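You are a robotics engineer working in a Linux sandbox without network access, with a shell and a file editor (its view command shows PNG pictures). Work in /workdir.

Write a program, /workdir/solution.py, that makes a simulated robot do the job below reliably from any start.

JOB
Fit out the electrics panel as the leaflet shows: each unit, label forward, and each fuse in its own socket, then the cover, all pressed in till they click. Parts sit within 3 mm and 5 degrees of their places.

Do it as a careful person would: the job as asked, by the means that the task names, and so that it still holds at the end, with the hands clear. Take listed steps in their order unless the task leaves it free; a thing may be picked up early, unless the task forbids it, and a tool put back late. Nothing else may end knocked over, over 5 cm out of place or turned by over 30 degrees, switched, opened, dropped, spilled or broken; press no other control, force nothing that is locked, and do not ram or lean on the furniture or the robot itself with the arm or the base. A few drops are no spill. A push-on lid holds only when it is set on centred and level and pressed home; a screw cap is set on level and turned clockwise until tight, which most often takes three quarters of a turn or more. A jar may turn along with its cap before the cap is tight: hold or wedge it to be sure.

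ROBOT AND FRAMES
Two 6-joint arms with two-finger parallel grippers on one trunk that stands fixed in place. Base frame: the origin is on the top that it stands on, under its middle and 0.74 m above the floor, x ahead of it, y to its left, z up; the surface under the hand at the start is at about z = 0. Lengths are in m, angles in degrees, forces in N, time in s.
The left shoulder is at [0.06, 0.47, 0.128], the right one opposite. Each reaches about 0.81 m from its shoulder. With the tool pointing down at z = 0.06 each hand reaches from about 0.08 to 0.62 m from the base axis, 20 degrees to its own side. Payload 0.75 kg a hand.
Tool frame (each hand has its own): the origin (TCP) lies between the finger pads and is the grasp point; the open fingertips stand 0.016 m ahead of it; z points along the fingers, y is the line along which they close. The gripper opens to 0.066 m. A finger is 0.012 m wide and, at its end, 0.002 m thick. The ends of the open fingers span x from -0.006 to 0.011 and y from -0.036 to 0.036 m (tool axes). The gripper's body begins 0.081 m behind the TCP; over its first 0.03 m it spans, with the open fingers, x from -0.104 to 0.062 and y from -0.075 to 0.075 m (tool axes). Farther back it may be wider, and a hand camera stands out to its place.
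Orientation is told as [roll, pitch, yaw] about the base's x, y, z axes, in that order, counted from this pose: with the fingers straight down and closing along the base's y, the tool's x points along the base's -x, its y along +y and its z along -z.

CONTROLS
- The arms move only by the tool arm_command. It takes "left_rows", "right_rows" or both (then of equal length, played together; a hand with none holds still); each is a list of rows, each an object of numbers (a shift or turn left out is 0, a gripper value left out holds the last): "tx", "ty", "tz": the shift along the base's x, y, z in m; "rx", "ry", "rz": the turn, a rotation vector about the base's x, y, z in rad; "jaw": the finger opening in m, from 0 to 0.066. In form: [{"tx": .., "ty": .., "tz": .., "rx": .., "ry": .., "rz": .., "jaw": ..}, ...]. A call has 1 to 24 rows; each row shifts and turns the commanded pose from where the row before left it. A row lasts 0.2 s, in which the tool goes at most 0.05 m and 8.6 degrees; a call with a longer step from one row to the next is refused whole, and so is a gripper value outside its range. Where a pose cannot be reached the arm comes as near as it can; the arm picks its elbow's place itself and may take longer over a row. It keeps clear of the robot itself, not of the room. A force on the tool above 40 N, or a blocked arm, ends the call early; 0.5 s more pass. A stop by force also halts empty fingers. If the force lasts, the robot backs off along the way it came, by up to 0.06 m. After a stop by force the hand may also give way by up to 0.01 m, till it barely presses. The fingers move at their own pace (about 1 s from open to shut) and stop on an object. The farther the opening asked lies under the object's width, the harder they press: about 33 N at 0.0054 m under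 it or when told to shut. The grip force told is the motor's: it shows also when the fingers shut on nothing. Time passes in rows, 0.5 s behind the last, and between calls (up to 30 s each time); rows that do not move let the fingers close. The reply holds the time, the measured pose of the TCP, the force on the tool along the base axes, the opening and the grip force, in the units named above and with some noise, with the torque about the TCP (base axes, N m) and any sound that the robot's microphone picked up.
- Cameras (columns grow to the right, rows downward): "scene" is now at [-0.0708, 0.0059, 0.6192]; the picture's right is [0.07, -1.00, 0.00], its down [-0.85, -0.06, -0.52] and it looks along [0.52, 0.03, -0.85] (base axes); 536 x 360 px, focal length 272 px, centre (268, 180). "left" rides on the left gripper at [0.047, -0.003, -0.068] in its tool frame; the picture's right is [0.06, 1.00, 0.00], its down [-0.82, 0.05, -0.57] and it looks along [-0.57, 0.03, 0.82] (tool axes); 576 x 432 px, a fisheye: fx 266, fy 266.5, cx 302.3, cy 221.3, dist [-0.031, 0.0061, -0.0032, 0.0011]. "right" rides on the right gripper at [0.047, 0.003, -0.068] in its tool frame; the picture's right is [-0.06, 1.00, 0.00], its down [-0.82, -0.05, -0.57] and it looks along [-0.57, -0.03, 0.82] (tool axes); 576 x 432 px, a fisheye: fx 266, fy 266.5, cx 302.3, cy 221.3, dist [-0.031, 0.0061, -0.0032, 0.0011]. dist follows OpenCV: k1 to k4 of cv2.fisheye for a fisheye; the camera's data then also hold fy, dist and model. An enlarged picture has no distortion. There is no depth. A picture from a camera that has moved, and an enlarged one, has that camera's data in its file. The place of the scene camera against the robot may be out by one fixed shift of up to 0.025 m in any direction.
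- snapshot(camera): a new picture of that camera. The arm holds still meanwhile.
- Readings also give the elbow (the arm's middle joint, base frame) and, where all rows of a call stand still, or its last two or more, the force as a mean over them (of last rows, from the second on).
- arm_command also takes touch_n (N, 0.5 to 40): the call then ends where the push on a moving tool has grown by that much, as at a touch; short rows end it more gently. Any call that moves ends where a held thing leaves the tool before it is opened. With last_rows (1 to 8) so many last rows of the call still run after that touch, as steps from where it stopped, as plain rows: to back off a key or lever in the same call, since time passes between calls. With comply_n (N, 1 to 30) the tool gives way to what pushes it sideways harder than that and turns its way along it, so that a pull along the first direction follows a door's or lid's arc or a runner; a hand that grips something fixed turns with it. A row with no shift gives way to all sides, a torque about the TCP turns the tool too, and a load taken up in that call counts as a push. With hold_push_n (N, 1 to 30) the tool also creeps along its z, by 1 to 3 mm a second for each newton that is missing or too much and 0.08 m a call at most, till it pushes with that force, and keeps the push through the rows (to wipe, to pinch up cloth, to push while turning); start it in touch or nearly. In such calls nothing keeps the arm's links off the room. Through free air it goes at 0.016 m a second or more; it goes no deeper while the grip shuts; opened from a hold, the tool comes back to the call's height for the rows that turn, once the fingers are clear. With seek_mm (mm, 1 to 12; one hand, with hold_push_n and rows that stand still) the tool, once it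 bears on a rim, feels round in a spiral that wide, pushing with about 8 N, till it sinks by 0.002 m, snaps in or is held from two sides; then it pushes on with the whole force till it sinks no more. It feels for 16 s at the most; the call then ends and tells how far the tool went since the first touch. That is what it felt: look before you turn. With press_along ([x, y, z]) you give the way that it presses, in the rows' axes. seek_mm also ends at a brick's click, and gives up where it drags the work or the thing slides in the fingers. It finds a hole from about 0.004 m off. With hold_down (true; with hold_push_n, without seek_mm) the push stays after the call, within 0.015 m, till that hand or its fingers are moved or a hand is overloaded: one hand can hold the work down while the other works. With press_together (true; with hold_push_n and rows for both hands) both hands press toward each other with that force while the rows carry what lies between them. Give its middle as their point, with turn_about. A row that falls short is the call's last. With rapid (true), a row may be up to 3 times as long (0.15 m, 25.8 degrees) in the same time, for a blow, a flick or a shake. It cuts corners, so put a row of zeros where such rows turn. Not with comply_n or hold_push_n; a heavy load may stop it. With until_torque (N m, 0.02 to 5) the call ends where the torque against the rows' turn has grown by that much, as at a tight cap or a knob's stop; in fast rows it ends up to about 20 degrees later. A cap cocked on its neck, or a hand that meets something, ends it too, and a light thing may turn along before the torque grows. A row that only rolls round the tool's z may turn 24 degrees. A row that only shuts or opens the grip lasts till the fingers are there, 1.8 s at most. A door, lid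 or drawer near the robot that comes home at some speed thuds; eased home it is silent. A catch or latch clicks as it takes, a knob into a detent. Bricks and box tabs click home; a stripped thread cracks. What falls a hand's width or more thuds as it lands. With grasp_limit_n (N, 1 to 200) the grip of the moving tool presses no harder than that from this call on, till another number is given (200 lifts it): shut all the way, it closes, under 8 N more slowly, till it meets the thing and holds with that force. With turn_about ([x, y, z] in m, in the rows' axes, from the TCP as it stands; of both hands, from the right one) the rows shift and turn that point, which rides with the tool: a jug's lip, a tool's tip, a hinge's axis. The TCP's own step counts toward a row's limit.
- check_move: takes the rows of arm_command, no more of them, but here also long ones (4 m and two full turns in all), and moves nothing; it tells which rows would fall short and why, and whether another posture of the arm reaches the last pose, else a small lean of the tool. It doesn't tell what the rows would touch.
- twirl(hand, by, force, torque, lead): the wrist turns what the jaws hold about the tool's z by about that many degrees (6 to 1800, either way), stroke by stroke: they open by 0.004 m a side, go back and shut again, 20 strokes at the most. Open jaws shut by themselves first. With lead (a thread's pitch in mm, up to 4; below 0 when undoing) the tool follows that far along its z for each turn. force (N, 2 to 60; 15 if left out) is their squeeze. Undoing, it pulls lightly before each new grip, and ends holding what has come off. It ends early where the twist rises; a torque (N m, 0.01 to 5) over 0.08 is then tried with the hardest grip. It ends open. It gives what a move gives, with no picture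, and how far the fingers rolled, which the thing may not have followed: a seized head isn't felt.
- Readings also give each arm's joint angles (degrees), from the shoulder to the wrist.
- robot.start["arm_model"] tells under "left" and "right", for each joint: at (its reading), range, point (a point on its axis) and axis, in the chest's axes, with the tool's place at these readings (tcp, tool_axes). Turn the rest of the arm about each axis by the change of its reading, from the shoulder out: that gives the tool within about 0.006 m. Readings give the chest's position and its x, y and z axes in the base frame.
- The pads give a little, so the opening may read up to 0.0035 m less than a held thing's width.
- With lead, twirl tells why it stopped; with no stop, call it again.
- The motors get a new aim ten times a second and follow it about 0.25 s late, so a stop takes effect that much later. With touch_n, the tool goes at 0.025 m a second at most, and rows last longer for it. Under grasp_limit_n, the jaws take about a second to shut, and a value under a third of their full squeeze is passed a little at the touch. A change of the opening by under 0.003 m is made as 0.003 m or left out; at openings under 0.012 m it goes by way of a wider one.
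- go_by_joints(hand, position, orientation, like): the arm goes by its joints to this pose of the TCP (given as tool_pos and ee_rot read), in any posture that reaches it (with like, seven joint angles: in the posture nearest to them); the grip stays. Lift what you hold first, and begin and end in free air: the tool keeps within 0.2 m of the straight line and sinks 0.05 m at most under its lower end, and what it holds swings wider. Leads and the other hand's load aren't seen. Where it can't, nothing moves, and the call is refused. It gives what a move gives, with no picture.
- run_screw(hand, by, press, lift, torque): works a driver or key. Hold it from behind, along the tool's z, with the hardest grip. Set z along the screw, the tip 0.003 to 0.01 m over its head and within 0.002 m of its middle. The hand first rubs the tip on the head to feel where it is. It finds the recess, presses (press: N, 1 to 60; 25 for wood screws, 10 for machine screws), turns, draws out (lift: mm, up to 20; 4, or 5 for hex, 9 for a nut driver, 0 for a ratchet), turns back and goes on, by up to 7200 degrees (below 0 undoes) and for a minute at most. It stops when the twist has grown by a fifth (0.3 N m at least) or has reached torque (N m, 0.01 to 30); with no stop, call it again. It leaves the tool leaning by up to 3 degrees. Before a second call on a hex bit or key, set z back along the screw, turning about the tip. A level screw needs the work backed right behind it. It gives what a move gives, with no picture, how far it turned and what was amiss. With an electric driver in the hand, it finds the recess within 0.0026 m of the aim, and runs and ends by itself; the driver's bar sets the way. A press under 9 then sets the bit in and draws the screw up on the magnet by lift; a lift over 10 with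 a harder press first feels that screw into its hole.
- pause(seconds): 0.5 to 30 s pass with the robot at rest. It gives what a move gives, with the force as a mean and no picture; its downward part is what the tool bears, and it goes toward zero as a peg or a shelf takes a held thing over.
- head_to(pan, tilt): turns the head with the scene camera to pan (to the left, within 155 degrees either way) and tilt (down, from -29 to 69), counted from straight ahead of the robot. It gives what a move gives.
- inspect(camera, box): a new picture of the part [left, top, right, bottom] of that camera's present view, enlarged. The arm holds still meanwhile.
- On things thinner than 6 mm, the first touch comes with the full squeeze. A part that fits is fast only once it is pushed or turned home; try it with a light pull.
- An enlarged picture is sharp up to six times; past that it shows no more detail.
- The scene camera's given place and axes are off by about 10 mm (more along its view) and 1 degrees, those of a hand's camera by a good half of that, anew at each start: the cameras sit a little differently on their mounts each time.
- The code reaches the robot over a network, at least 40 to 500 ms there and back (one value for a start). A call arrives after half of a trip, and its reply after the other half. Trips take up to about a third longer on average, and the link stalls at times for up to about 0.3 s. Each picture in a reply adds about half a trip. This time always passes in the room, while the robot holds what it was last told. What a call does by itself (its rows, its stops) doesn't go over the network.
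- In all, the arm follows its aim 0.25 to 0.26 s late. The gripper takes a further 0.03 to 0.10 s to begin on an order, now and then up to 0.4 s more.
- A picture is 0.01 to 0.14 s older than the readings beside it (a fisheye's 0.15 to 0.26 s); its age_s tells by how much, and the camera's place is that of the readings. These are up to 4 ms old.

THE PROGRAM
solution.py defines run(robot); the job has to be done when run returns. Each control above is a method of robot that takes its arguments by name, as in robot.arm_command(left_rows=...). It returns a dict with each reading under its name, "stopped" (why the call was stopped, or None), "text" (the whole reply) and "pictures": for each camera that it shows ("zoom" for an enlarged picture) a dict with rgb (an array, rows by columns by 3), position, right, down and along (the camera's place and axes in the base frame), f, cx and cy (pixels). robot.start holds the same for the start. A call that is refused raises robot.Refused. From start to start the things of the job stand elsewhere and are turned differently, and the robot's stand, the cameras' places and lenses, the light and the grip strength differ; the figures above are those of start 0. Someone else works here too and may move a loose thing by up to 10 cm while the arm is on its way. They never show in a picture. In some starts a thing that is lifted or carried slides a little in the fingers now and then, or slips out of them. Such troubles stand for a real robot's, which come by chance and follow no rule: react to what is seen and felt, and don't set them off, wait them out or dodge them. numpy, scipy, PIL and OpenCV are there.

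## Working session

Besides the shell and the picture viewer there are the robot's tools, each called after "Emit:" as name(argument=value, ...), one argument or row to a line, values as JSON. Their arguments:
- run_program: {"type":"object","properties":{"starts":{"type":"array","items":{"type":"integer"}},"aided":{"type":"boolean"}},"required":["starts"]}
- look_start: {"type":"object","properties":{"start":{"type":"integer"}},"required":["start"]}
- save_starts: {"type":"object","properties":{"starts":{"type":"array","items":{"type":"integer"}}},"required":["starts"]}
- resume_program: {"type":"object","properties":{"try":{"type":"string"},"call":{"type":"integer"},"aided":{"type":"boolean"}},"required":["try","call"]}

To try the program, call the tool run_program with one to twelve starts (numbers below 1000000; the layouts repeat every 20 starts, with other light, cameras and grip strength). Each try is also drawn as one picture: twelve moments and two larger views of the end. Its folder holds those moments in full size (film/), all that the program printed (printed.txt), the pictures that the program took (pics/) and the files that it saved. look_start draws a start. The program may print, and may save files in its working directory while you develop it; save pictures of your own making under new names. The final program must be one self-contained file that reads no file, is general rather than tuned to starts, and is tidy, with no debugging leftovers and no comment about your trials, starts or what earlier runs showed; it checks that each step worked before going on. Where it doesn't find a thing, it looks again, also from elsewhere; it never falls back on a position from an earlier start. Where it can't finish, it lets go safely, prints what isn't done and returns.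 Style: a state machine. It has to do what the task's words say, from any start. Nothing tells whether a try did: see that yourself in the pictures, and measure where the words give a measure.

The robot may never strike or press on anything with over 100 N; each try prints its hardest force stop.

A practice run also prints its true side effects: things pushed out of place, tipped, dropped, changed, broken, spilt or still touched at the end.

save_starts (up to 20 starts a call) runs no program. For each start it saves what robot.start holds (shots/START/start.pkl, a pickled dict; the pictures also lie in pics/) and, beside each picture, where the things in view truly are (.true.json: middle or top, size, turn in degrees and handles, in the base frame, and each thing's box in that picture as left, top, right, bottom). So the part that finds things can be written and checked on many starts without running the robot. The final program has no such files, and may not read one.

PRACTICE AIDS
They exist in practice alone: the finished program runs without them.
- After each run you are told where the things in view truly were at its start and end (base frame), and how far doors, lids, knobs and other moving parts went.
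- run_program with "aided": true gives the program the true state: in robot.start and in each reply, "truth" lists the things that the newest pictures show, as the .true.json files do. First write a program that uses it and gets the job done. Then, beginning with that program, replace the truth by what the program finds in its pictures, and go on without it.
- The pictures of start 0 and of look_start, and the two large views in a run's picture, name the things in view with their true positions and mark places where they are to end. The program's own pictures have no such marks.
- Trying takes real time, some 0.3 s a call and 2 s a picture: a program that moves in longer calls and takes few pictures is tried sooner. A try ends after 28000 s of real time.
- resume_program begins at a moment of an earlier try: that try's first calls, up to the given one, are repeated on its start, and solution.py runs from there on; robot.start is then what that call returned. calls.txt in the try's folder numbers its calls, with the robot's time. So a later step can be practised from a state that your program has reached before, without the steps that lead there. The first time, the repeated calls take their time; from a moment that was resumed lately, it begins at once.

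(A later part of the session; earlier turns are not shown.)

View /workdir/tmp/m.png

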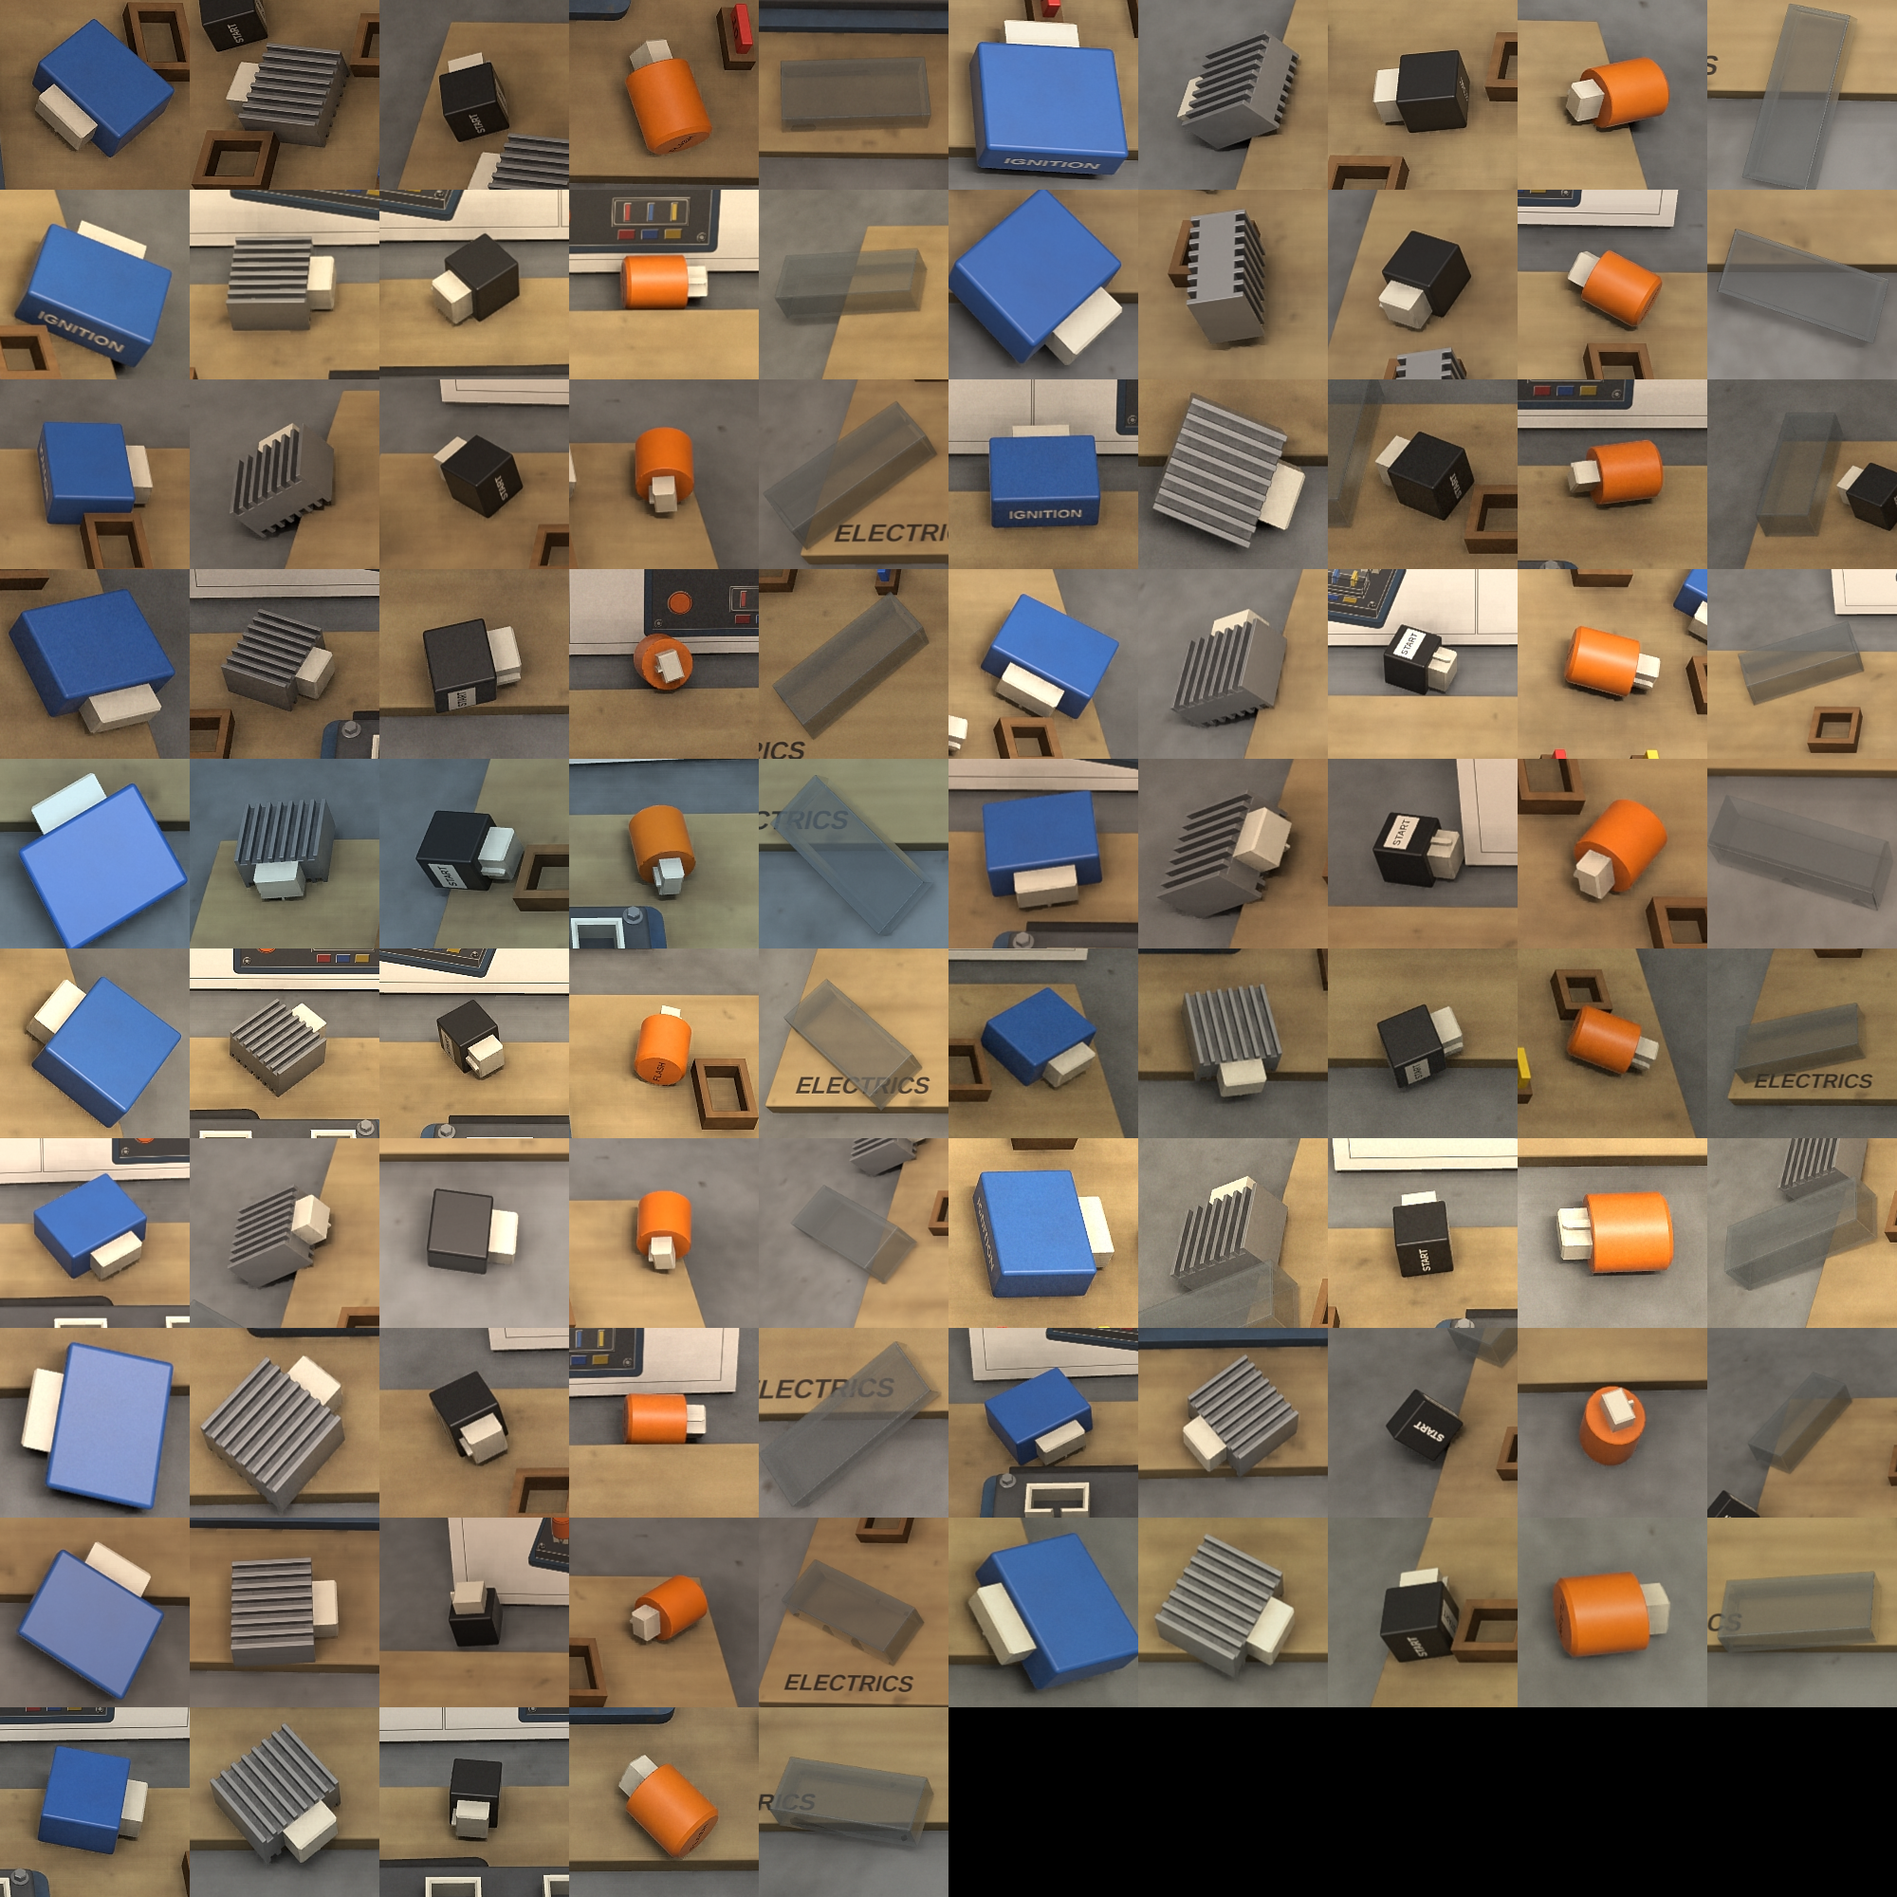

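```bash
cd /workdir && ls -la . src dev runs | head -150 && wc -l src/*.py
```

```text
.:
total 48
drwxr-xr-x 10 agent agent 4096 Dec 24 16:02 .
drwxr-xr-x 22 root  root  4096 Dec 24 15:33 ..
drwxr-xr-x  2 agent agent 4096 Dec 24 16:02 __pycache__
drwxr-xr-x  3 agent agent 4096 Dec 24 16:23 dev
-rw-r--r--  1 agent agent  835 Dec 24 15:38 mont.py
drwxr-xr-x  2 agent agent 4096 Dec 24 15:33 pics
drwxr-xr-x 45 agent agent 4096 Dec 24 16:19 runs
drwxr-xr-x 22 agent agent 4096 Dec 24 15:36 shots
-rw-r--r--  1 agent agent 2717 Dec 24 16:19 solution.py
drwxr-xr-x  2 agent agent 4096 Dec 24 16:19 src
drwxr-xr-x  3 agent agent 4096 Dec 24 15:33 start0
drwxr-xr-x  2 agent agent 4096 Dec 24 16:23 tmp

dev:
total 68
drwxr-xr-x  3 agent agent 4096 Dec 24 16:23 .
drwxr-xr-x 10 agent agent 4096 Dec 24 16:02 ..
drwxr-xr-x  2 agent agent 4096 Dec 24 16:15 __pycache__
-rw-r--r--  1 agent agent 3007 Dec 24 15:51 ba.py
-rw-r--r--  1 agent agent 2717 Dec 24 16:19 collect1.py
-rw-r--r--  1 agent agent 1157 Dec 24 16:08 core.py
-rw-r--r--  1 agent agent  556 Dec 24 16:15 data.py
-rw-r--r--  1 agent agent 3623 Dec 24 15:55 lib0.py
-rw-r--r--  1 agent agent 2921 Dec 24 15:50 panelfit.py
-rw-r--r--  1 agent agent 2957 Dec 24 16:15 setup0.py
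-rw-r--r--  1 agent agent  949 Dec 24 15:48 t1.py
-rw-r--r--  1 agent agent 1531 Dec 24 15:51 t2.py
-rw-r--r--  1 agent agent  425 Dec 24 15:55 t3.py
-rw-r--r--  1 agent agent 2981 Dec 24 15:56 t4.py
-rw-r--r--  1 agent agent 2057 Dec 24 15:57 t5.py
-rw-r--r--  1 agent agent 2666 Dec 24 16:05 t6.py
-rw-r--r--  1 agent agent 3382 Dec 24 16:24 t7.py

runs:
total 180
drwxr-xr-x 45 agent agent 4096 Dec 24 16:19 .
drwxr-xr-x 10 agent agent 4096 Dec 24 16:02 ..
drwxr-xr-x  4 agent agent 4096 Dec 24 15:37 002_start0
drwxr-xr-x  4 agent agent 4096 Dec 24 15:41 003_start0
drwxr-xr-x  4 agent agent 4096 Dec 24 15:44 004_start0
drwxr-xr-x  4 agent agent 4096 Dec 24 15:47 005_start0
drwxr-xr-x  4 agent agent 4096 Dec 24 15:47 005_start2
drwxr-xr-x  4 agent agent 4096 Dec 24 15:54 006_start0
drwxr-xr-x  4 agent agent 4096 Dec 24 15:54 006_start1
drwxr-xr-x  4 agent agent 4096 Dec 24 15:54 006_start10
drwxr-xr-x  4 agent agent 4096 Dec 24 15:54 006_start13
drwxr-xr-x  4 agent agent 4096 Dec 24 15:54 006_start3
drwxr-xr-x  4 agent agent 4096 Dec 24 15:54 006_start4
drwxr-xr-x  4 agent agent 4096 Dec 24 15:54 006_start5
drwxr-xr-x  4 agent agent 4096 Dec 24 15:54 006_start7
drwxr-xr-x  4 agent agent 4096 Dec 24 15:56 007_start0
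drwxr-xr-x  4 agent agent 4096 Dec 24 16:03 008_start0
drwxr-xr-x  4 agent agent 4096 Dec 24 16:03 008_start21
drwxr-xr-x  4 agent agent 4096 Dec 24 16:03 008_start42
drwxr-xr-x  4 agent agent 4096 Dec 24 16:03 008_start63
drwxr-xr-x  4 agent agent 4096 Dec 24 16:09 009_start0
drwxr-xr-x  4 agent agent 4096 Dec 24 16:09 009_start4
drwxr-xr-x  4 agent agent 4096 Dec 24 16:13 010_start0
drwxr-xr-x  4 agent agent 4096 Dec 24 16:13 010_start4
drwxr-xr-x  4 agent agent 4096 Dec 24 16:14 011_start21
drwxr-xr-x  4 agent agent 4096 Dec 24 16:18 012_start101
drwxr-xr-x  4 agent agent 4096 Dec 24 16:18 012_start102
drwxr-xr-x  4 agent agent 4096 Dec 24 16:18 012_start103
drwxr-xr-x  4 agent agent 4096 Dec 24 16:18 012_start105
drwxr-xr-x  4 agent agent 4096 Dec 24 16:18 012_start106
drwxr-xr-x  4 agent agent 4096 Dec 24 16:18 012_start107
drwxr-xr-x  4 agent agent 4096 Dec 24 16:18 012_start108
drwxr-xr-x  4 agent agent 4096 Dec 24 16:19 012_start109
drwxr-xr-x  4 agent agent 4096 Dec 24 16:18 012_start110
drwxr-xr-x  4 agent agent 4096 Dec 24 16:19 012_start111
drwxr-xr-x  4 agent agent 4096 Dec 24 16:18 012_start112
drwxr-xr-x  4 agent agent 4096 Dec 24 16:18 012_start113
drwxr-xr-x  4 agent agent 4096 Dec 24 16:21 013_start100
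drwxr-xr-x  4 agent agent 4096 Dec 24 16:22 013_start113
drwxr-xr-x  4 agent agent 4096 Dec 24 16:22 013_start114
drwxr-xr-x  4 agent agent 4096 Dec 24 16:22 013_start115
drwxr-xr-x  4 agent agent 4096 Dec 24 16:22 013_start116
drwxr-xr-x  4 agent agent 4096 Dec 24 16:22 013_start117
drwxr-xr-x  4 agent agent 4096 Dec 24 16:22 013_start118
drwxr-xr-x  4 agent agent 4096 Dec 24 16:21 013_start119

src:
total 60
drwxr-xr-x  2 agent agent  4096 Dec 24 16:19 .
drwxr-xr-x 10 agent agent  4096 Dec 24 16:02 ..
-rw-r--r--  1 agent agent  2257 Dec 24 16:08 a_head.py
-rw-r--r--  1 agent agent  5718 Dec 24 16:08 b_shape.py
-rw-r--r--  1 agent agent  4286 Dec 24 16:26 c_models.py
-rw-r--r--  1 agent agent 11202 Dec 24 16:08 d_vision.py
-rw-r--r--  1 agent agent  3093 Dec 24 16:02 e_kinematics.py
-rw-r--r--  1 agent agent 11218 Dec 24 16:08 f_robot.py
-rw-r--r--  1 agent agent  2737 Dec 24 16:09 g_paths.py
   90 src/a_head.py
  117 src/b_shape.py
   75 src/c_models.py
  215 src/d_vision.py
   69 src/e_kinematics.py
  219 src/f_robot.py
   58 src/g_paths.py
  843 total
```

```bash
cd /workdir && cat src/a_head.py src/b_shape.py src/c_models.py
```

```text
"""Fits out the electrics panel: four units, three fuses and the fuse cover.

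Cameras and parts are located by fitting solid models to the edges in enlarged pictures. The world
frame is that of the panel: origin on the table under its middle, x away from its labelled front.
"""
import functools
import itertools

import cv2
import numpy as np
from scipy.optimize import least_squares
from scipy.spatial import ConvexHull
from scipy.spatial.transform import Rotation

MM = 0.001
DEG = np.pi / 180
EX, EY, EZ = np.eye(3)


# ---------------------------------------------------------------- rigid motions

def unit(v):
    v = np.asarray(v, float)
    return v / np.maximum(np.linalg.norm(v, axis=-1, keepdims=True), 1e-12)


def rot(vector):
    return cv2.Rodrigues(np.asarray(vector, float).reshape(3, 1))[0]


def rotvec(matrix):
    return Rotation.from_matrix(matrix[:3, :3]).as_rotvec()


def pose(rotation=None, place=(0, 0, 0)):
    T = np.eye(4)
    if rotation is not None:
        T[:3, :3] = rotation
    T[:3, 3] = place
    return T


def shift(x=0.0, y=0.0, z=0.0):
    return pose(None, (x, y, z))


def turn(axis, degrees):
    return pose(rot(np.asarray(axis) * degrees * DEG))


def inv(T):
    return pose(T[:3, :3].T, -T[:3, :3].T @ T[:3, 3])


def apply(T, points):
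    return np.asarray(points) @ T[:3, :3].T + T[:3, 3]


def twist(x):
    """The motion of a shift x[:3] and a turn x[3:]."""
    return pose(rot(x[3:]), x[:3])


def untwist(T):
    return np.r_[T[:3, 3], rotvec(T)]


def gap(A, B):
    """Distance (m) and angle (degrees) between two poses."""
    return np.linalg.norm(A[:3, 3] - B[:3, 3]), np.linalg.norm(rotvec(inv(A) @ B)) / DEG


def angle(a, b):
    return np.arccos(np.clip(unit(a) @ unit(b), -1, 1)) / DEG


def weights(shift_mm, turn_deg):
    """Information matrix of a pose known to these tolerances (one number or one for each axis)."""
    sigma = np.r_[np.broadcast_to(shift_mm, 3) * MM, np.broadcast_to(turn_deg, 3) * DEG]
    return np.diag(sigma ** -2.0)


def adjoint(T):
    """Takes a small motion told in frame T to the same motion told in T's parent frame."""
    R, p = T[:3, :3], T[:3, 3]
    A = np.zeros((6, 6))
    A[:3, :3] = A[3:, 3:] = R
    A[:3, 3:] = np.cross(p, R.T).T
    return A


# ---------------------------------------------------------------- solid models

class Solid:
    """A convex piece of a model: the hull of its corners (mm), in one colour."""

    def __init__(self, corners, colour, trust=1.0):
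        self.corners = np.asarray(corners, float) * MM
        self.colour, self.trust = np.asarray(colour, float), trust
        hull = ConvexHull(self.corners)
        _, first, face = np.unique(np.round(hull.equations, 6) + 0.0, axis=0, return_index=True, return_inverse=True)
        self.planes = hull.equations[first]
        face = face.ravel()
        self.edges = []
        for i, around in enumerate(hull.neighbors):
            for k, j in enumerate(around):
                if i < j and face[i] != face[j]:
                    a, b = self.corners[np.delete(hull.simplices[i], k)]
                    self.edges.append(np.r_[a, b, self.planes[face[i], :3], self.planes[face[j], :3], trust])


def prism(outline, z0, z1, colour, trust=1.0):
    return Solid([(x, y, z) for x, y in outline for z in (z0, z1)], colour, trust)


def box(x0, x1, y0, y1, z0, z1, colour, trust=1.0):
    return prism(itertools.product((x0, x1), (y0, y1)), z0, z1, colour, trust)


def rounded(x, y, half_x, half_y, radius, steps=4):
    """Outline of a rectangle with round corners, or of a circle."""
    points = []
    for quarter, (sx, sy) in enumerate(((1, 1), (-1, 1), (-1, -1), (1, -1))):
        for a in (quarter + np.linspace(0, 1, steps + 1)) * np.pi / 2:
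            points.append((x + sx * (half_x - radius) + radius * np.cos(a),
                           y + sy * (half_y - radius) + radius * np.sin(a)))
    return np.unique(np.round(points, 9), axis=0)


class Shape:
    """A rigid body made of solids. Edges of solids with no trust only hide others."""

    def __init__(self, solids):
        self.solids = solids
        self.planes = np.vstack([s.planes for s in solids]).astype(np.float32)
        counts = [len(s.planes) for s in solids]
        self.first = np.cumsum([0] + counts[:-1])
        self.owner = np.repeat(np.arange(len(solids)), counts)
        self.colours = np.array([s.colour for s in solids])
        self.corners = np.vstack([s.corners for s in solids])
        self.low, self.high = self.corners.min(0), self.corners.max(0)
        self.edges = np.array([e for s in solids for e in s.edges if s.trust > 0]).reshape(-1, 13)

    def dots(self):
        """Points along all edges, for telling how near another body is."""
        edges = np.array([e for s in self.solids for e in s.edges])
        dots = [np.linspace(e[:3], e[3:6], int(min(np.linalg.norm(e[3:6] - e[:3]) / 0.004, 30)) + 2) for e in edges]
        dots = np.vstack(dots)
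        return dots[np.unique(np.round(dots / 0.001), axis=0, return_index=True)[1]]

    def cast(self, origin, rays):
        """For rays from one origin: the distance to the first hit (inf if none) and the plane hit."""
        depth, plane = np.full(len(rays), np.inf), np.zeros(len(rays), int)
        with np.errstate(divide="ignore", invalid="ignore"):
            a, b = (self.low - 1e-5 - origin) / rays, (self.high + 1e-5 - origin) / rays
            near = np.flatnonzero(np.minimum(a, b).max(1) <= np.maximum(a, b).min(1))
            if len(near) == 0:
                return depth, plane
            height = self.planes[:, :3] @ origin.astype(np.float32) + self.planes[:, 3]
            slope = self.planes[:, :3] @ rays[near].T.astype(np.float32)
            t = -height[:, None] / slope
        entering = np.where(slope < 0, t, -np.inf)
        enter = np.maximum.reduceat(entering, self.first)
        leave = np.minimum.reduceat(np.where(slope > 0, t, np.inf), self.first)
        enter = np.where((enter <= leave) & (enter > 0), enter, np.inf)
        solid, column = enter.argmin(0), np.arange(len(near))
        depth[near] = enter[solid, column]
        plane[near] = np.where(self.owner[:, None] == solid, entering, -np.inf).argmax(0)
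        return depth, plane

    def distance(self, points):
        """About how far each point lies outside the body; negative inside."""
        return np.maximum.reduceat(self.planes[:, :3] @ points.T.astype(np.float32) + self.planes[:, 3:], self.first).min(0)


def clearance(body, others, enough):
    """The gap between a (shape, pose) pair and the nearest of the others, but no more than enough."""
    gap_left = enough
    for other in others:
        M = inv(other[1]) @ body[1]
        a, b = body[0], other[0]
        centre, half = apply(M, (a.low + a.high) / 2), np.abs(M[:3, :3]) @ (a.high - a.low) / 2
        if (np.abs(centre - (b.low + b.high) / 2) > half + (b.high - b.low) / 2 + gap_left).any():
            continue
        for dots, shape in ((apply(M, a.dots), b), (apply(inv(M), b.dots), a)):
            reach = max(gap_left, 0)
            dots = dots[((dots > shape.low - reach) & (dots < shape.high + reach)).all(1)]
            if len(dots):
                gap_left = min(gap_left, float(shape.distance(dots).min()))
    return gap_left


def trace(bodies, origin, rays):
    """Casts rays at (shape, pose) pairs. Gives the distance, body, colour and normal of each first hit."""
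    depth, which = np.full(len(rays), np.inf), np.full(len(rays), -1)
    colour, normal = np.zeros((len(rays), 3)), np.zeros((len(rays), 3))
    for k, (shape, T) in enumerate(bodies):
        R = T[:3, :3]
        d, plane = shape.cast((origin - T[:3, 3]) @ R, rays @ R)
        hit = d < depth
        plane = plane[hit]
        depth[hit], which[hit] = d[hit], k
        colour[hit] = shape.colours[shape.owner[plane]]
        normal[hit] = shape.planes[plane, :3] @ R.T
    return depth, which, colour, normal



# ---------------------------------------------------------------- the things in the room (mm)

WOOD, BROWN, GREY, SLATE, NAVY = (185, 150, 105), (115, 75, 45), (130, 130, 132), (85, 85, 90), (65, 88, 120)
IVORY, BLACK, RUBBER, PAPER = (225, 220, 208), (45, 45, 47), (38, 38, 40), (215, 210, 205)
RED, BLUE, YELLOW, ORANGE = (210, 60, 55), (60, 110, 210), (230, 200, 50), (225, 120, 50)
BOARD_TOP, DECK_TOP, SOCKET_TOP = 14, 40, 53
HERE = np.eye(4)


def collar(x, y, half_x, half_y, wall, z0, z1, colour, chamfer=0.0, slot=0.0):
    """Four walls round a hole, the front one with a slot for a key."""
    profile = [(0, z0), (0, z1), (wall, z0), (wall - chamfer, z1), (wall, z1 - chamfer)]
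    sides = [((1, 1), (1, -1)), ((1, 1), (-1, 1)), ((1, -1), (-1, -1))] + ([] if slot else [((-1, 1), (-1, -1))])
    walls = [[(x + i * (half_x - d), y + j * (half_y - d), z) for d, z in profile for i, j in side] for side in sides]
    if slot:
        walls += [[(x - half_x + d, y + j * v, z) for d, z in profile for v in (slot, half_y - d)] for j in (1, -1)]
    return [Solid(corners, colour) for corners in walls]


def slab(x, y, half_x, half_y, z0, z1, colour, trust=1.0):
    return box(x - half_x, x + half_x, y - half_y, y + half_y, z0, z1, colour, trust)


def make_panel():
    solids = [prism(rounded(0, 0, 70, 112, 8), BOARD_TOP, 23.8, NAVY), prism(rounded(0, 0, 61, 104, 5), 23, DECK_TOP, SLATE, 0),
              box(60, 71, -35, 98, 22, 38, BLACK, 0), slab(-22, -36, 16.5, 42.5, DECK_TOP, 44.7, BLACK, 0.5),
              prism(rounded(-22, -36, 14, 40, 2, 2), DECK_TOP, 51.9, BLACK, 0.5)]
    for x, y, half_x, half_y in ((30, 62, 10.5, 18.5), (30, -14, 11.5, 14.5), (30, -74, 12.5, 12.5), (-26, 68, 9, 11.5)):
        solids += collar(x, y, half_x, half_y, 3.2, DECK_TOP, SOCKET_TOP, IVORY, 1.2, 2.4)
    for y, colour in ((-10, RED), (-36, BLUE), (-62, YELLOW)):
        solids += [slab(-22, y, 10.4, 3.7, 51, 51.95, IVORY), slab(-48, y, 5.5, 9, DECK_TOP - 1, DECK_TOP + 0.1, colour)]
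    return Shape(solids)


TABLE = (Shape([box(-600, 500, -750, 750, -40, 0, GREY, 0)]), HERE)
BOARD = (Shape([slab(0, 0, 139.6, 299.7, 0, BOARD_TOP - 0.4, WOOD)]), HERE)
PANEL = (make_panel(), HERE)
NESTS = [(Shape(collar(*nest, 5.2, BOARD_TOP - 0.4, 26.7, BROWN)), HERE)
         for nest in ((60, 180, 16.1, 16.8), (-15, 245, 15.1, 17.1), (60, -205, 20.8, 15.1), (-25, -255, 13.8, 13.6))]
HOLDERS = [(Shape([slab(x, y, 12.8, 6.1, BOARD_TOP - 0.4, 25.9, BROWN)]), HERE) for x, y in ((-80, -160), (-15, 165), (-80, -205))]
FIXTURES = [TABLE, BOARD, PANEL] + NESTS + HOLDERS
STATION = Shape([solid for shape, _ in FIXTURES for solid in shape.solids])
LEAFLET = Shape([Solid([(x + d, y, z) for x, z in ((0, 0), (135, 265)) for y in (-210, 210) for d in (0, 3)], PAPER)])
MAST = Shape([box(-60, 22, -22, 22, 0, 700, BLACK), box(-60, 48, -48, 48, 0, 20, BLACK)])


def finger_solids(opening):
    solids = []
    for side in (1, -1):
        tip = [(x, y, 16) for x in (-1.5, 8.5) for y in (-0.1, 1.5)] + [(x, y, -35) for x in (-20.6, 18.2) for y in (5.1, 24.6)]
        root = [(x, y, z) for x0, x1, z in ((-22, 19, -32), (-29, 31, -48), (-26, 28, -62), (-25, 20, -81))
                for x in (x0, x1) for y in (4.6 if z > -40 else 1.5, 25)]
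        for corners, trust in ((tip, 1), (root, 0)):
            solids.append(Solid([(x, side * (y + opening / 2), z) for x, y, z in corners], RUBBER, trust))
    return solids


@functools.lru_cache(maxsize=None)
def fingers_at(tenths):
    return Shape(finger_solids(tenths / 10))


def fingers(opening):
    """The two fingers in the tool frame at an opening in m."""
    return fingers_at(int(round(opening / MM * 10)))


PALM = Shape([box(-26, 26, -75, 75, -112, -81, RUBBER, 0), box(-35, 30, -38, 38, -150, -100, RUBBER, 0),
              box(20, 66, -16, 16, -95, -58, RUBBER, 0), box(-114, -58, -27, 27, -142, -92, RUBBER, 0),
              box(-75, -20, -18, 18, -148, -112, RUBBER, 0)])
# The upper arm, the two halves of the forearm and the wrist, each in the frame of the joint that it follows.
LINKS = {1: Shape([box(-25, 25, -32, 32, 0, 320, RUBBER, 0)]), 2: Shape([box(-25, 25, -32, 32, -25, 200, RUBBER, 0)]),
         3: Shape([box(-24, 24, -42, 42, 0, 118, RUBBER, 0)]), 4: Shape([box(-35, 35, -32, 32, -18, 65, RUBBER, 0)])}
```

```bash
cd /workdir && cat src/d_vision.py src/e_kinematics.py
```

```text
# ---------------------------------------------------------------- fitting models to pictures

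class View:
    """An enlarged picture. T is the camera's pose in the world, told is what the robot read for it."""

    def __init__(self, picture):
        self.rgb = picture["rgb"].astype(np.float32)
        self.f, self.centre = float(picture["f"]), np.array([picture["cx"], picture["cy"]]) - 0.5
        self.size = np.array(self.rgb.shape[1::-1])
        u, _, vt = np.linalg.svd(np.array([picture["right"], picture["down"], picture["along"]]).T)
        self.told = pose(u @ vt, picture["position"])
        self.T = self.told.copy()
        self.smooth = cv2.GaussianBlur(self.rgb, (0, 0), 0.7)
        self.maps = {}

    def project(self, points):
        c = apply(inv(self.T), points)
        return self.centre + self.f * c[..., :2] / np.maximum(c[..., 2:], 1e-4)

    def rays(self, pixels):
        flat = (np.asarray(pixels, float) - self.centre) / self.f
        return unit(np.concatenate([flat, np.ones(flat.shape[:-1] + (1,))], -1)) @ self.T[:3, :3].T

    def holds(self, pixels, margin=0):
        return ((pixels >= margin) & (pixels <= self.size - 1 - margin)).all(-1)

    def sample(self, pixels):
        pixels = pixels.astype(np.float32)
        return cv2.remap(self.smooth, pixels[..., 0], pixels[..., 1], cv2.INTER_LINEAR, borderMode=cv2.BORDER_REPLICATE)

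    def direction_maps(self, step):
        """For eight directions, how well an edge of that normal shows near each pixel of the picture shrunk by step."""
        if step not in self.maps:
            gx, gy = (cv2.Sobel(self.smooth, cv2.CV_32F, *d) / 8 for d in ((1, 0), (0, 1)))
            xx, yy, xy = (gx * gx).mean(2), (gy * gy).mean(2), (gx * gy).mean(2)
            size = np.hypot(xx - yy, 2 * xy) + 1e-6
            strength = size / (size + 9.0)
            maps = []
            for a in np.arange(8) * np.pi / 4:
                m = strength * np.maximum((np.cos(a) * (xx - yy) + np.sin(a) * 2 * xy) / size, 0) ** 2
                m = cv2.dilate(m.astype(np.float32), np.ones((step + 1, step + 1), np.uint8), anchor=(step // 2, step // 2))
                m = cv2.GaussianBlur(m[::step, ::step], (0, 0), 0.6)
                maps.append(m - 0.7 * cv2.GaussianBlur(m, (0, 0), 4))
            self.maps[step] = np.array(maps)
        return self.maps[step]


def lit(colour, normal):
    """The look of a face under light from above."""
    return colour * (0.62 + 0.38 * normal[:, 2:])


class Outline:
    """Points on those edges of a body that a view should show, with the colours expected on both sides."""

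    def __init__(self, view, shape, T, others, spacing, see_through=False):
        eye = view.T[:3, 3]
        e = shape.edges
        towards = apply(inv(T), eye) - (e[:, :3] + e[:, 3:6]) / 2
        front_a, front_b = (towards * e[:, 6:9]).sum(1) > 0, (towards * e[:, 9:12]).sum(1) > 0
        crease = (e[:, 6:9] * e[:, 9:12]).sum(1) < 0.85
        chosen = np.flatnonzero((front_a != front_b) | (front_a & crease) | (see_through & crease))
        a, b = e[chosen, :3], e[chosen, 3:6]
        length = np.linalg.norm(view.project(apply(T, a)) - view.project(apply(T, b)), axis=1)
        dither = (np.arange(len(a)) * 0.618) % 1
        count = np.minimum(length / spacing + dither, 1500 / spacing).astype(int)
        row = np.repeat(np.arange(len(a)), count)
        part = (np.arange(len(row)) - np.repeat(np.cumsum(count) - count, count) + 0.5) / count[row]
        local = a[row] + part[:, None] * (b - a)[row]
        points = apply(T, local)
        pixels = view.project(points)
        keep = view.holds(pixels, 3) & ((points - eye) @ view.T[:3, 2] > 0.02)
        row, local, points, pixels = row[keep], local[keep], points[keep], pixels[keep]
        tangent = unit(view.project(apply(T, local + 1e-4 * unit(b - a)[row])) - pixels)
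        normal = tangent[:, ::-1] * (1, -1)
        n = len(row)
        rays = view.rays(np.vstack([pixels - 0.25 * normal, pixels + 0.25 * normal]))
        depth, which, colour, facing = trace(([] if see_through else [(shape, T)]) + list(others), eye, rays)
        distance = np.linalg.norm(points - eye, axis=1)
        slack = 0.0004 + 2.0 * distance / view.f
        keep = np.minimum(depth[:n], depth[n:]) > distance - slack
        look = lit(colour, facing)
        self.unobstructed = keep.mean() if n else 0.0
        if see_through:
            look[:] = 0
        else:
            keep &= (np.abs(colour[:n] - colour[n:]).max(1) > 1) | ((facing[:n] * facing[n:]).sum(1) < 0.85)
        self.local, self.pixels, self.normal = local[keep], pixels[keep], normal[keep]
        self.edge = chosen[row[keep]]
        self.trust = e[self.edge, 12]
        self.sides = np.stack([look[:n], look[n:]], 1)[keep]
        self.known = ((which[:n] >= 0) & (which[n:] >= 0))[keep]
        self.view = view

    def measure(self, reach, width=1.5):
        """Looks along each normal for the four likeliest edges: their offsets (px) and how well they fit."""
        steps = np.arange(-reach - 2, reach + 3)
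        line = self.pixels[:, None] + steps[:, None] * self.normal[:, None]
        tangent = self.normal[:, None, ::-1] * (1, -1)
        profile = sum(self.view.sample(line + k * tangent) for k in (-width, 0, width)) / 3
        slope = profile[:, 2:] - profile[:, :-2]
        expected = self.sides[:, 1] - self.sides[:, 0]
        contrast = np.linalg.norm(expected, axis=1)
        size = np.linalg.norm(slope, axis=2) + 1e-6
        agree = (slope * unit(expected)[:, None]).sum(2) / size
        sure = (np.clip((contrast - 25) / 50, 0, 1) * self.known)[:, None]
        level = (4.0 + 0.09 * contrast * self.known)[:, None]
        left, mid, right = size[:, :-2], size[:, 1:-1], size[:, 2:]
        fits = mid ** 2 / (mid ** 2 + level ** 2) * (1 - sure + sure * np.clip(0.3 + agree[:, 1:-1], 0, 1))
        fits *= (mid >= left) & (mid > right)
        offset = steps[2:-2] + 0.5 * (left - right) / np.minimum(left - 2 * mid + right, -1e-6)
        best = np.argsort(-fits * np.exp(-0.5 * (steps[2:-2] / reach) ** 2), axis=1)[:, :4]
        self.fits = np.take_along_axis(fits, best, 1)
        self.offsets = np.where(self.fits > 0, np.take_along_axis(offset, best, 1), 0)

    def residuals(self, T, blur):
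        """Distance to the edge that each point most likely belongs to, and the weight of that match."""
        moved = ((self.view.project(apply(T, self.local)) - self.pixels) * self.normal).sum(1)
        error = self.offsets - moved[:, None]
        likely = self.fits * np.exp(-0.5 * (error / blur) ** 2)
        total = likely.sum(1)
        return (likely * error).sum(1) / (total + 1e-9), self.trust * total / (total + 0.2), likely.max(1)

    def jacobian(self, T):
        """Motion (px) of each point along its normal for small motions of the body in its own frame."""
        M = inv(self.view.T) @ T
        c = apply(M, self.local)
        g = np.c_[self.normal, -(self.normal * c[:, :2]).sum(1) / c[:, 2]] * (self.view.f / c[:, 2:]) @ M[:3, :3]
        return np.c_[g, np.cross(self.local, g)]


class Fit:
    """A fitted pose, the share of its edges that were found and the information that they gave."""

    def __init__(self, T, score=0.0, count=0, info=None):
        self.T, self.score, self.count = T, score, count
        self.info = np.zeros((6, 6)) if info is None else info


def fit_pose(views, shape, T, others=(), prior=None, reaches=(8, 3), spacing=4.0, see_through=False):
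    """Moves a body till its edges lie on those in the views. prior is (pose, information in the body's frame)."""
    centre, stiffness = prior or (T, weights(20, 20))
    result = Fit(T)
    for reach in reaches:
        outlines = [Outline(v, shape, T, others, spacing, see_through) for v in views]
        outlines = [o for o in outlines if len(o.pixels) >= 6]
        if not outlines:
            return Fit(T)
        for o in outlines:
            o.measure(reach, 4.0 if see_through else 1.5)
        for blur in np.geomspace(max(reach / 2, 1.0), max(reach / 6, 0.9), 6):
            info, pull, found = np.zeros((6, 6)), np.zeros(6), []
            for o in outlines:
                error, weight, match = o.residuals(T, blur)
                weight = weight / (blur ** 2 * max(1.0, weight.sum() / 60))
                J = o.jacobian(T)
                info += J.T @ (J * weight[:, None])
                pull += J.T @ (error * weight)
                found.append((match @ o.trust, o.trust.sum()))
            T = T @ twist(np.linalg.solve(info + stiffness, pull + stiffness @ untwist(inv(T) @ centre)))
        matched, count = np.sum(found, 0)
        result = Fit(T, matched / count, count, info)
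    return result


def slide(view, outline, reach, step):
    """Slides an outline over the picture. Gives the map of how well it matches, with no shift at its middle."""
    maps = view.direction_maps(step)
    r = int(np.ceil(reach / step))
    maps = np.pad(maps, ((0, 0), (r + 1, r + 1), (r + 1, r + 1)))
    windows = np.lib.stride_tricks.sliding_window_view(maps, (2 * r + 1, 2 * r + 1), (1, 2))
    direction = np.round(np.arctan2(outline.normal[:, 1], outline.normal[:, 0]) / (np.pi / 8)).astype(int) % 8
    u, v = (np.round(outline.pixels / step).astype(int) + 1).T
    return np.tensordot(outline.trust / outline.trust.sum(), windows[direction, v, u], 1)


def best_shifts(scores, step, count):
    """The highest peaks of a map made by slide, as (score, shift in px)."""
    scores = scores.astype(np.float32)
    v, u = np.nonzero(scores >= cv2.dilate(scores, np.ones((5, 5), np.uint8)))
    order = np.argsort(-scores[v, u])[:count]
    return [(scores[v[k], u[k]], (np.array([u[k], v[k]]) - len(scores) // 2) * step) for k in order]


def swing(view, pixel, offset):
    """The turn of the world about the camera that takes what shows at a pixel to pixel + offset."""
    a, b = view.rays([pixel, pixel + offset])
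    R, eye = rot(np.cross(a, b)), view.T[:3, 3]
    return pose(R, eye - R @ eye)



def place_camera(views, others, known, reaches):
    """Fits the pose that these views share to the station. known is the information on it, in the camera's frame."""
    T = views[0].T
    A = adjoint(inv(T))
    fit = fit_pose(views, STATION, HERE, others, (HERE, A.T @ known @ A), reaches, 5.0)
    A = adjoint(T)
    return Fit(inv(fit.T) @ T, fit.score, fit.count, A.T @ fit.info @ A)


def locate(view, others, reach=66):
    """Like place_camera, for a view whose pose may be out by centimetres and several degrees."""
    guess, candidates, fits = view.T, [], []
    for roll in (-7.5, -4.5, -1.5, 1.5, 4.5, 7.5):
        view.T = guess @ turn(EZ, roll)
        outline = Outline(view, STATION, HERE, others, 5)
        if len(outline.pixels) > 20:
            candidates += [(score, inv(swing(view, outline.pixels.mean(0), offset)) @ view.T)
                           for score, offset in best_shifts(slide(view, outline, reach, 3), 3, 2)]
    for _, view.T in sorted(candidates, key=lambda c: -c[0])[:3]:
        fits.append(place_camera([view], others, weights(20, 8), (16, 10, 5, 3)))
    view.T = guess
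    return max(fits, key=lambda fit: fit.score, default=Fit(guess))


# ---------------------------------------------------------------- arm kinematics

JOINT_AXES = (2, 1, 1, 2, 1, 2)
JOINT_PLACES = ((0, 0, 0), (0, 0, 0), (0.06, 0, 0.3), (0, 0, 0.2), (0, 0, 0.1), (0, 0, 0.105))
FLANGE_TO_TCP, WRIST_TO_TCP, FOREARM = 0.0947, 0.1997, 0.3
UPPER_ARM, CRANK = np.hypot(0.06, 0.3), np.arctan2(0.06, 0.3)
# The working range keeps off the joint stops, the stretched elbow and the straight wrist.
JOINT_LOW = np.array([-120, -85, 30, -160, 18, -168]) * DEG
JOINT_HIGH = np.array([120, 66, 168, 160, 121, 168]) * DEG


def spin(axis, angles):
    """Poses that turn about the y (1) or z (2) axis by each of the angles."""
    i, j = (2, 0) if axis == 1 else (0, 1)
    T = np.zeros(np.shape(angles) + (4, 4))
    T[..., axis, axis] = T[..., 3, 3] = 1
    T[..., i, i] = T[..., j, j] = np.cos(angles)
    T[..., j, i] = np.sin(angles)
    T[..., i, j] = -T[..., j, i]
    return T


class Chain:
    """The six joints of one arm, in the base frame. Works on single postures and on arrays of them."""

    def __init__(self, side):
        self.sign = -1 if side == "left" else 1
        self.signs = np.array([self.sign, 1, 1, self.sign, 1, self.sign])
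        self.shoulder = np.array([0.06, -0.47 * self.sign, 0.128])

    def frames(self, q):
        T, frames = pose(None, self.shoulder), []
        for k in range(6):
            step = spin(JOINT_AXES[k], self.signs[k] * q[..., k])
            step[..., :3, 3] = JOINT_PLACES[k]
            T = T @ step
            frames.append(T)
        return frames

    def tool(self, q):
        return self.frames(q)[-1] @ shift(z=FLANGE_TO_TCP)

    def jacobian(self, q):
        frames = self.frames(q)
        tcp = apply(frames[-1], (0, 0, FLANGE_TO_TCP))
        axes = np.array([F[:3, a] * s for F, a, s in zip(frames, JOINT_AXES, self.signs)])
        return np.c_[np.cross(axes, tcp - np.array(frames)[:, :3, 3]), axes].T

    def solve(self, T):
        """Joint angles with the elbow up and the wrist bent forward. Out of reach, the elbow is stretched."""
        wrist = T[..., :3, 3] - WRIST_TO_TCP * T[..., :3, 2] - self.shoulder
        heading, out = np.arctan2(wrist[..., 1], wrist[..., 0]), np.hypot(wrist[..., 0], wrist[..., 1])
        bend = np.arccos(np.clip(((wrist ** 2).sum(-1) - UPPER_ARM ** 2 - FOREARM ** 2) / (2 * UPPER_ARM * FOREARM), -1, 1))
        lean = np.arctan2(out, wrist[..., 2]) - np.arctan2(FOREARM * np.sin(bend), UPPER_ARM + FOREARM * np.cos(bend))
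        R = spin(1, -lean - bend) @ spin(2, -heading) @ T
        return self.signs * np.stack([heading, lean - CRANK, bend + CRANK, np.arctan2(R[..., 1, 2], R[..., 0, 2]),
                                      np.arccos(np.clip(R[..., 2, 2], -1, 1)), np.arctan2(R[..., 2, 1], -R[..., 2, 0])], -1)


def leeway(q):
    """How far (degrees) a posture lies inside the working range."""
    return np.minimum(q - JOINT_LOW, JOINT_HIGH - q).min(-1) / DEG


def read_pose(reply, side):
    R = Rotation.from_euler("xyz", reply[side + "_ee_rot"], degrees=True).as_matrix() * (-1, 1, -1)
    return pose(R, reply[side + "_tool_pos"])
```

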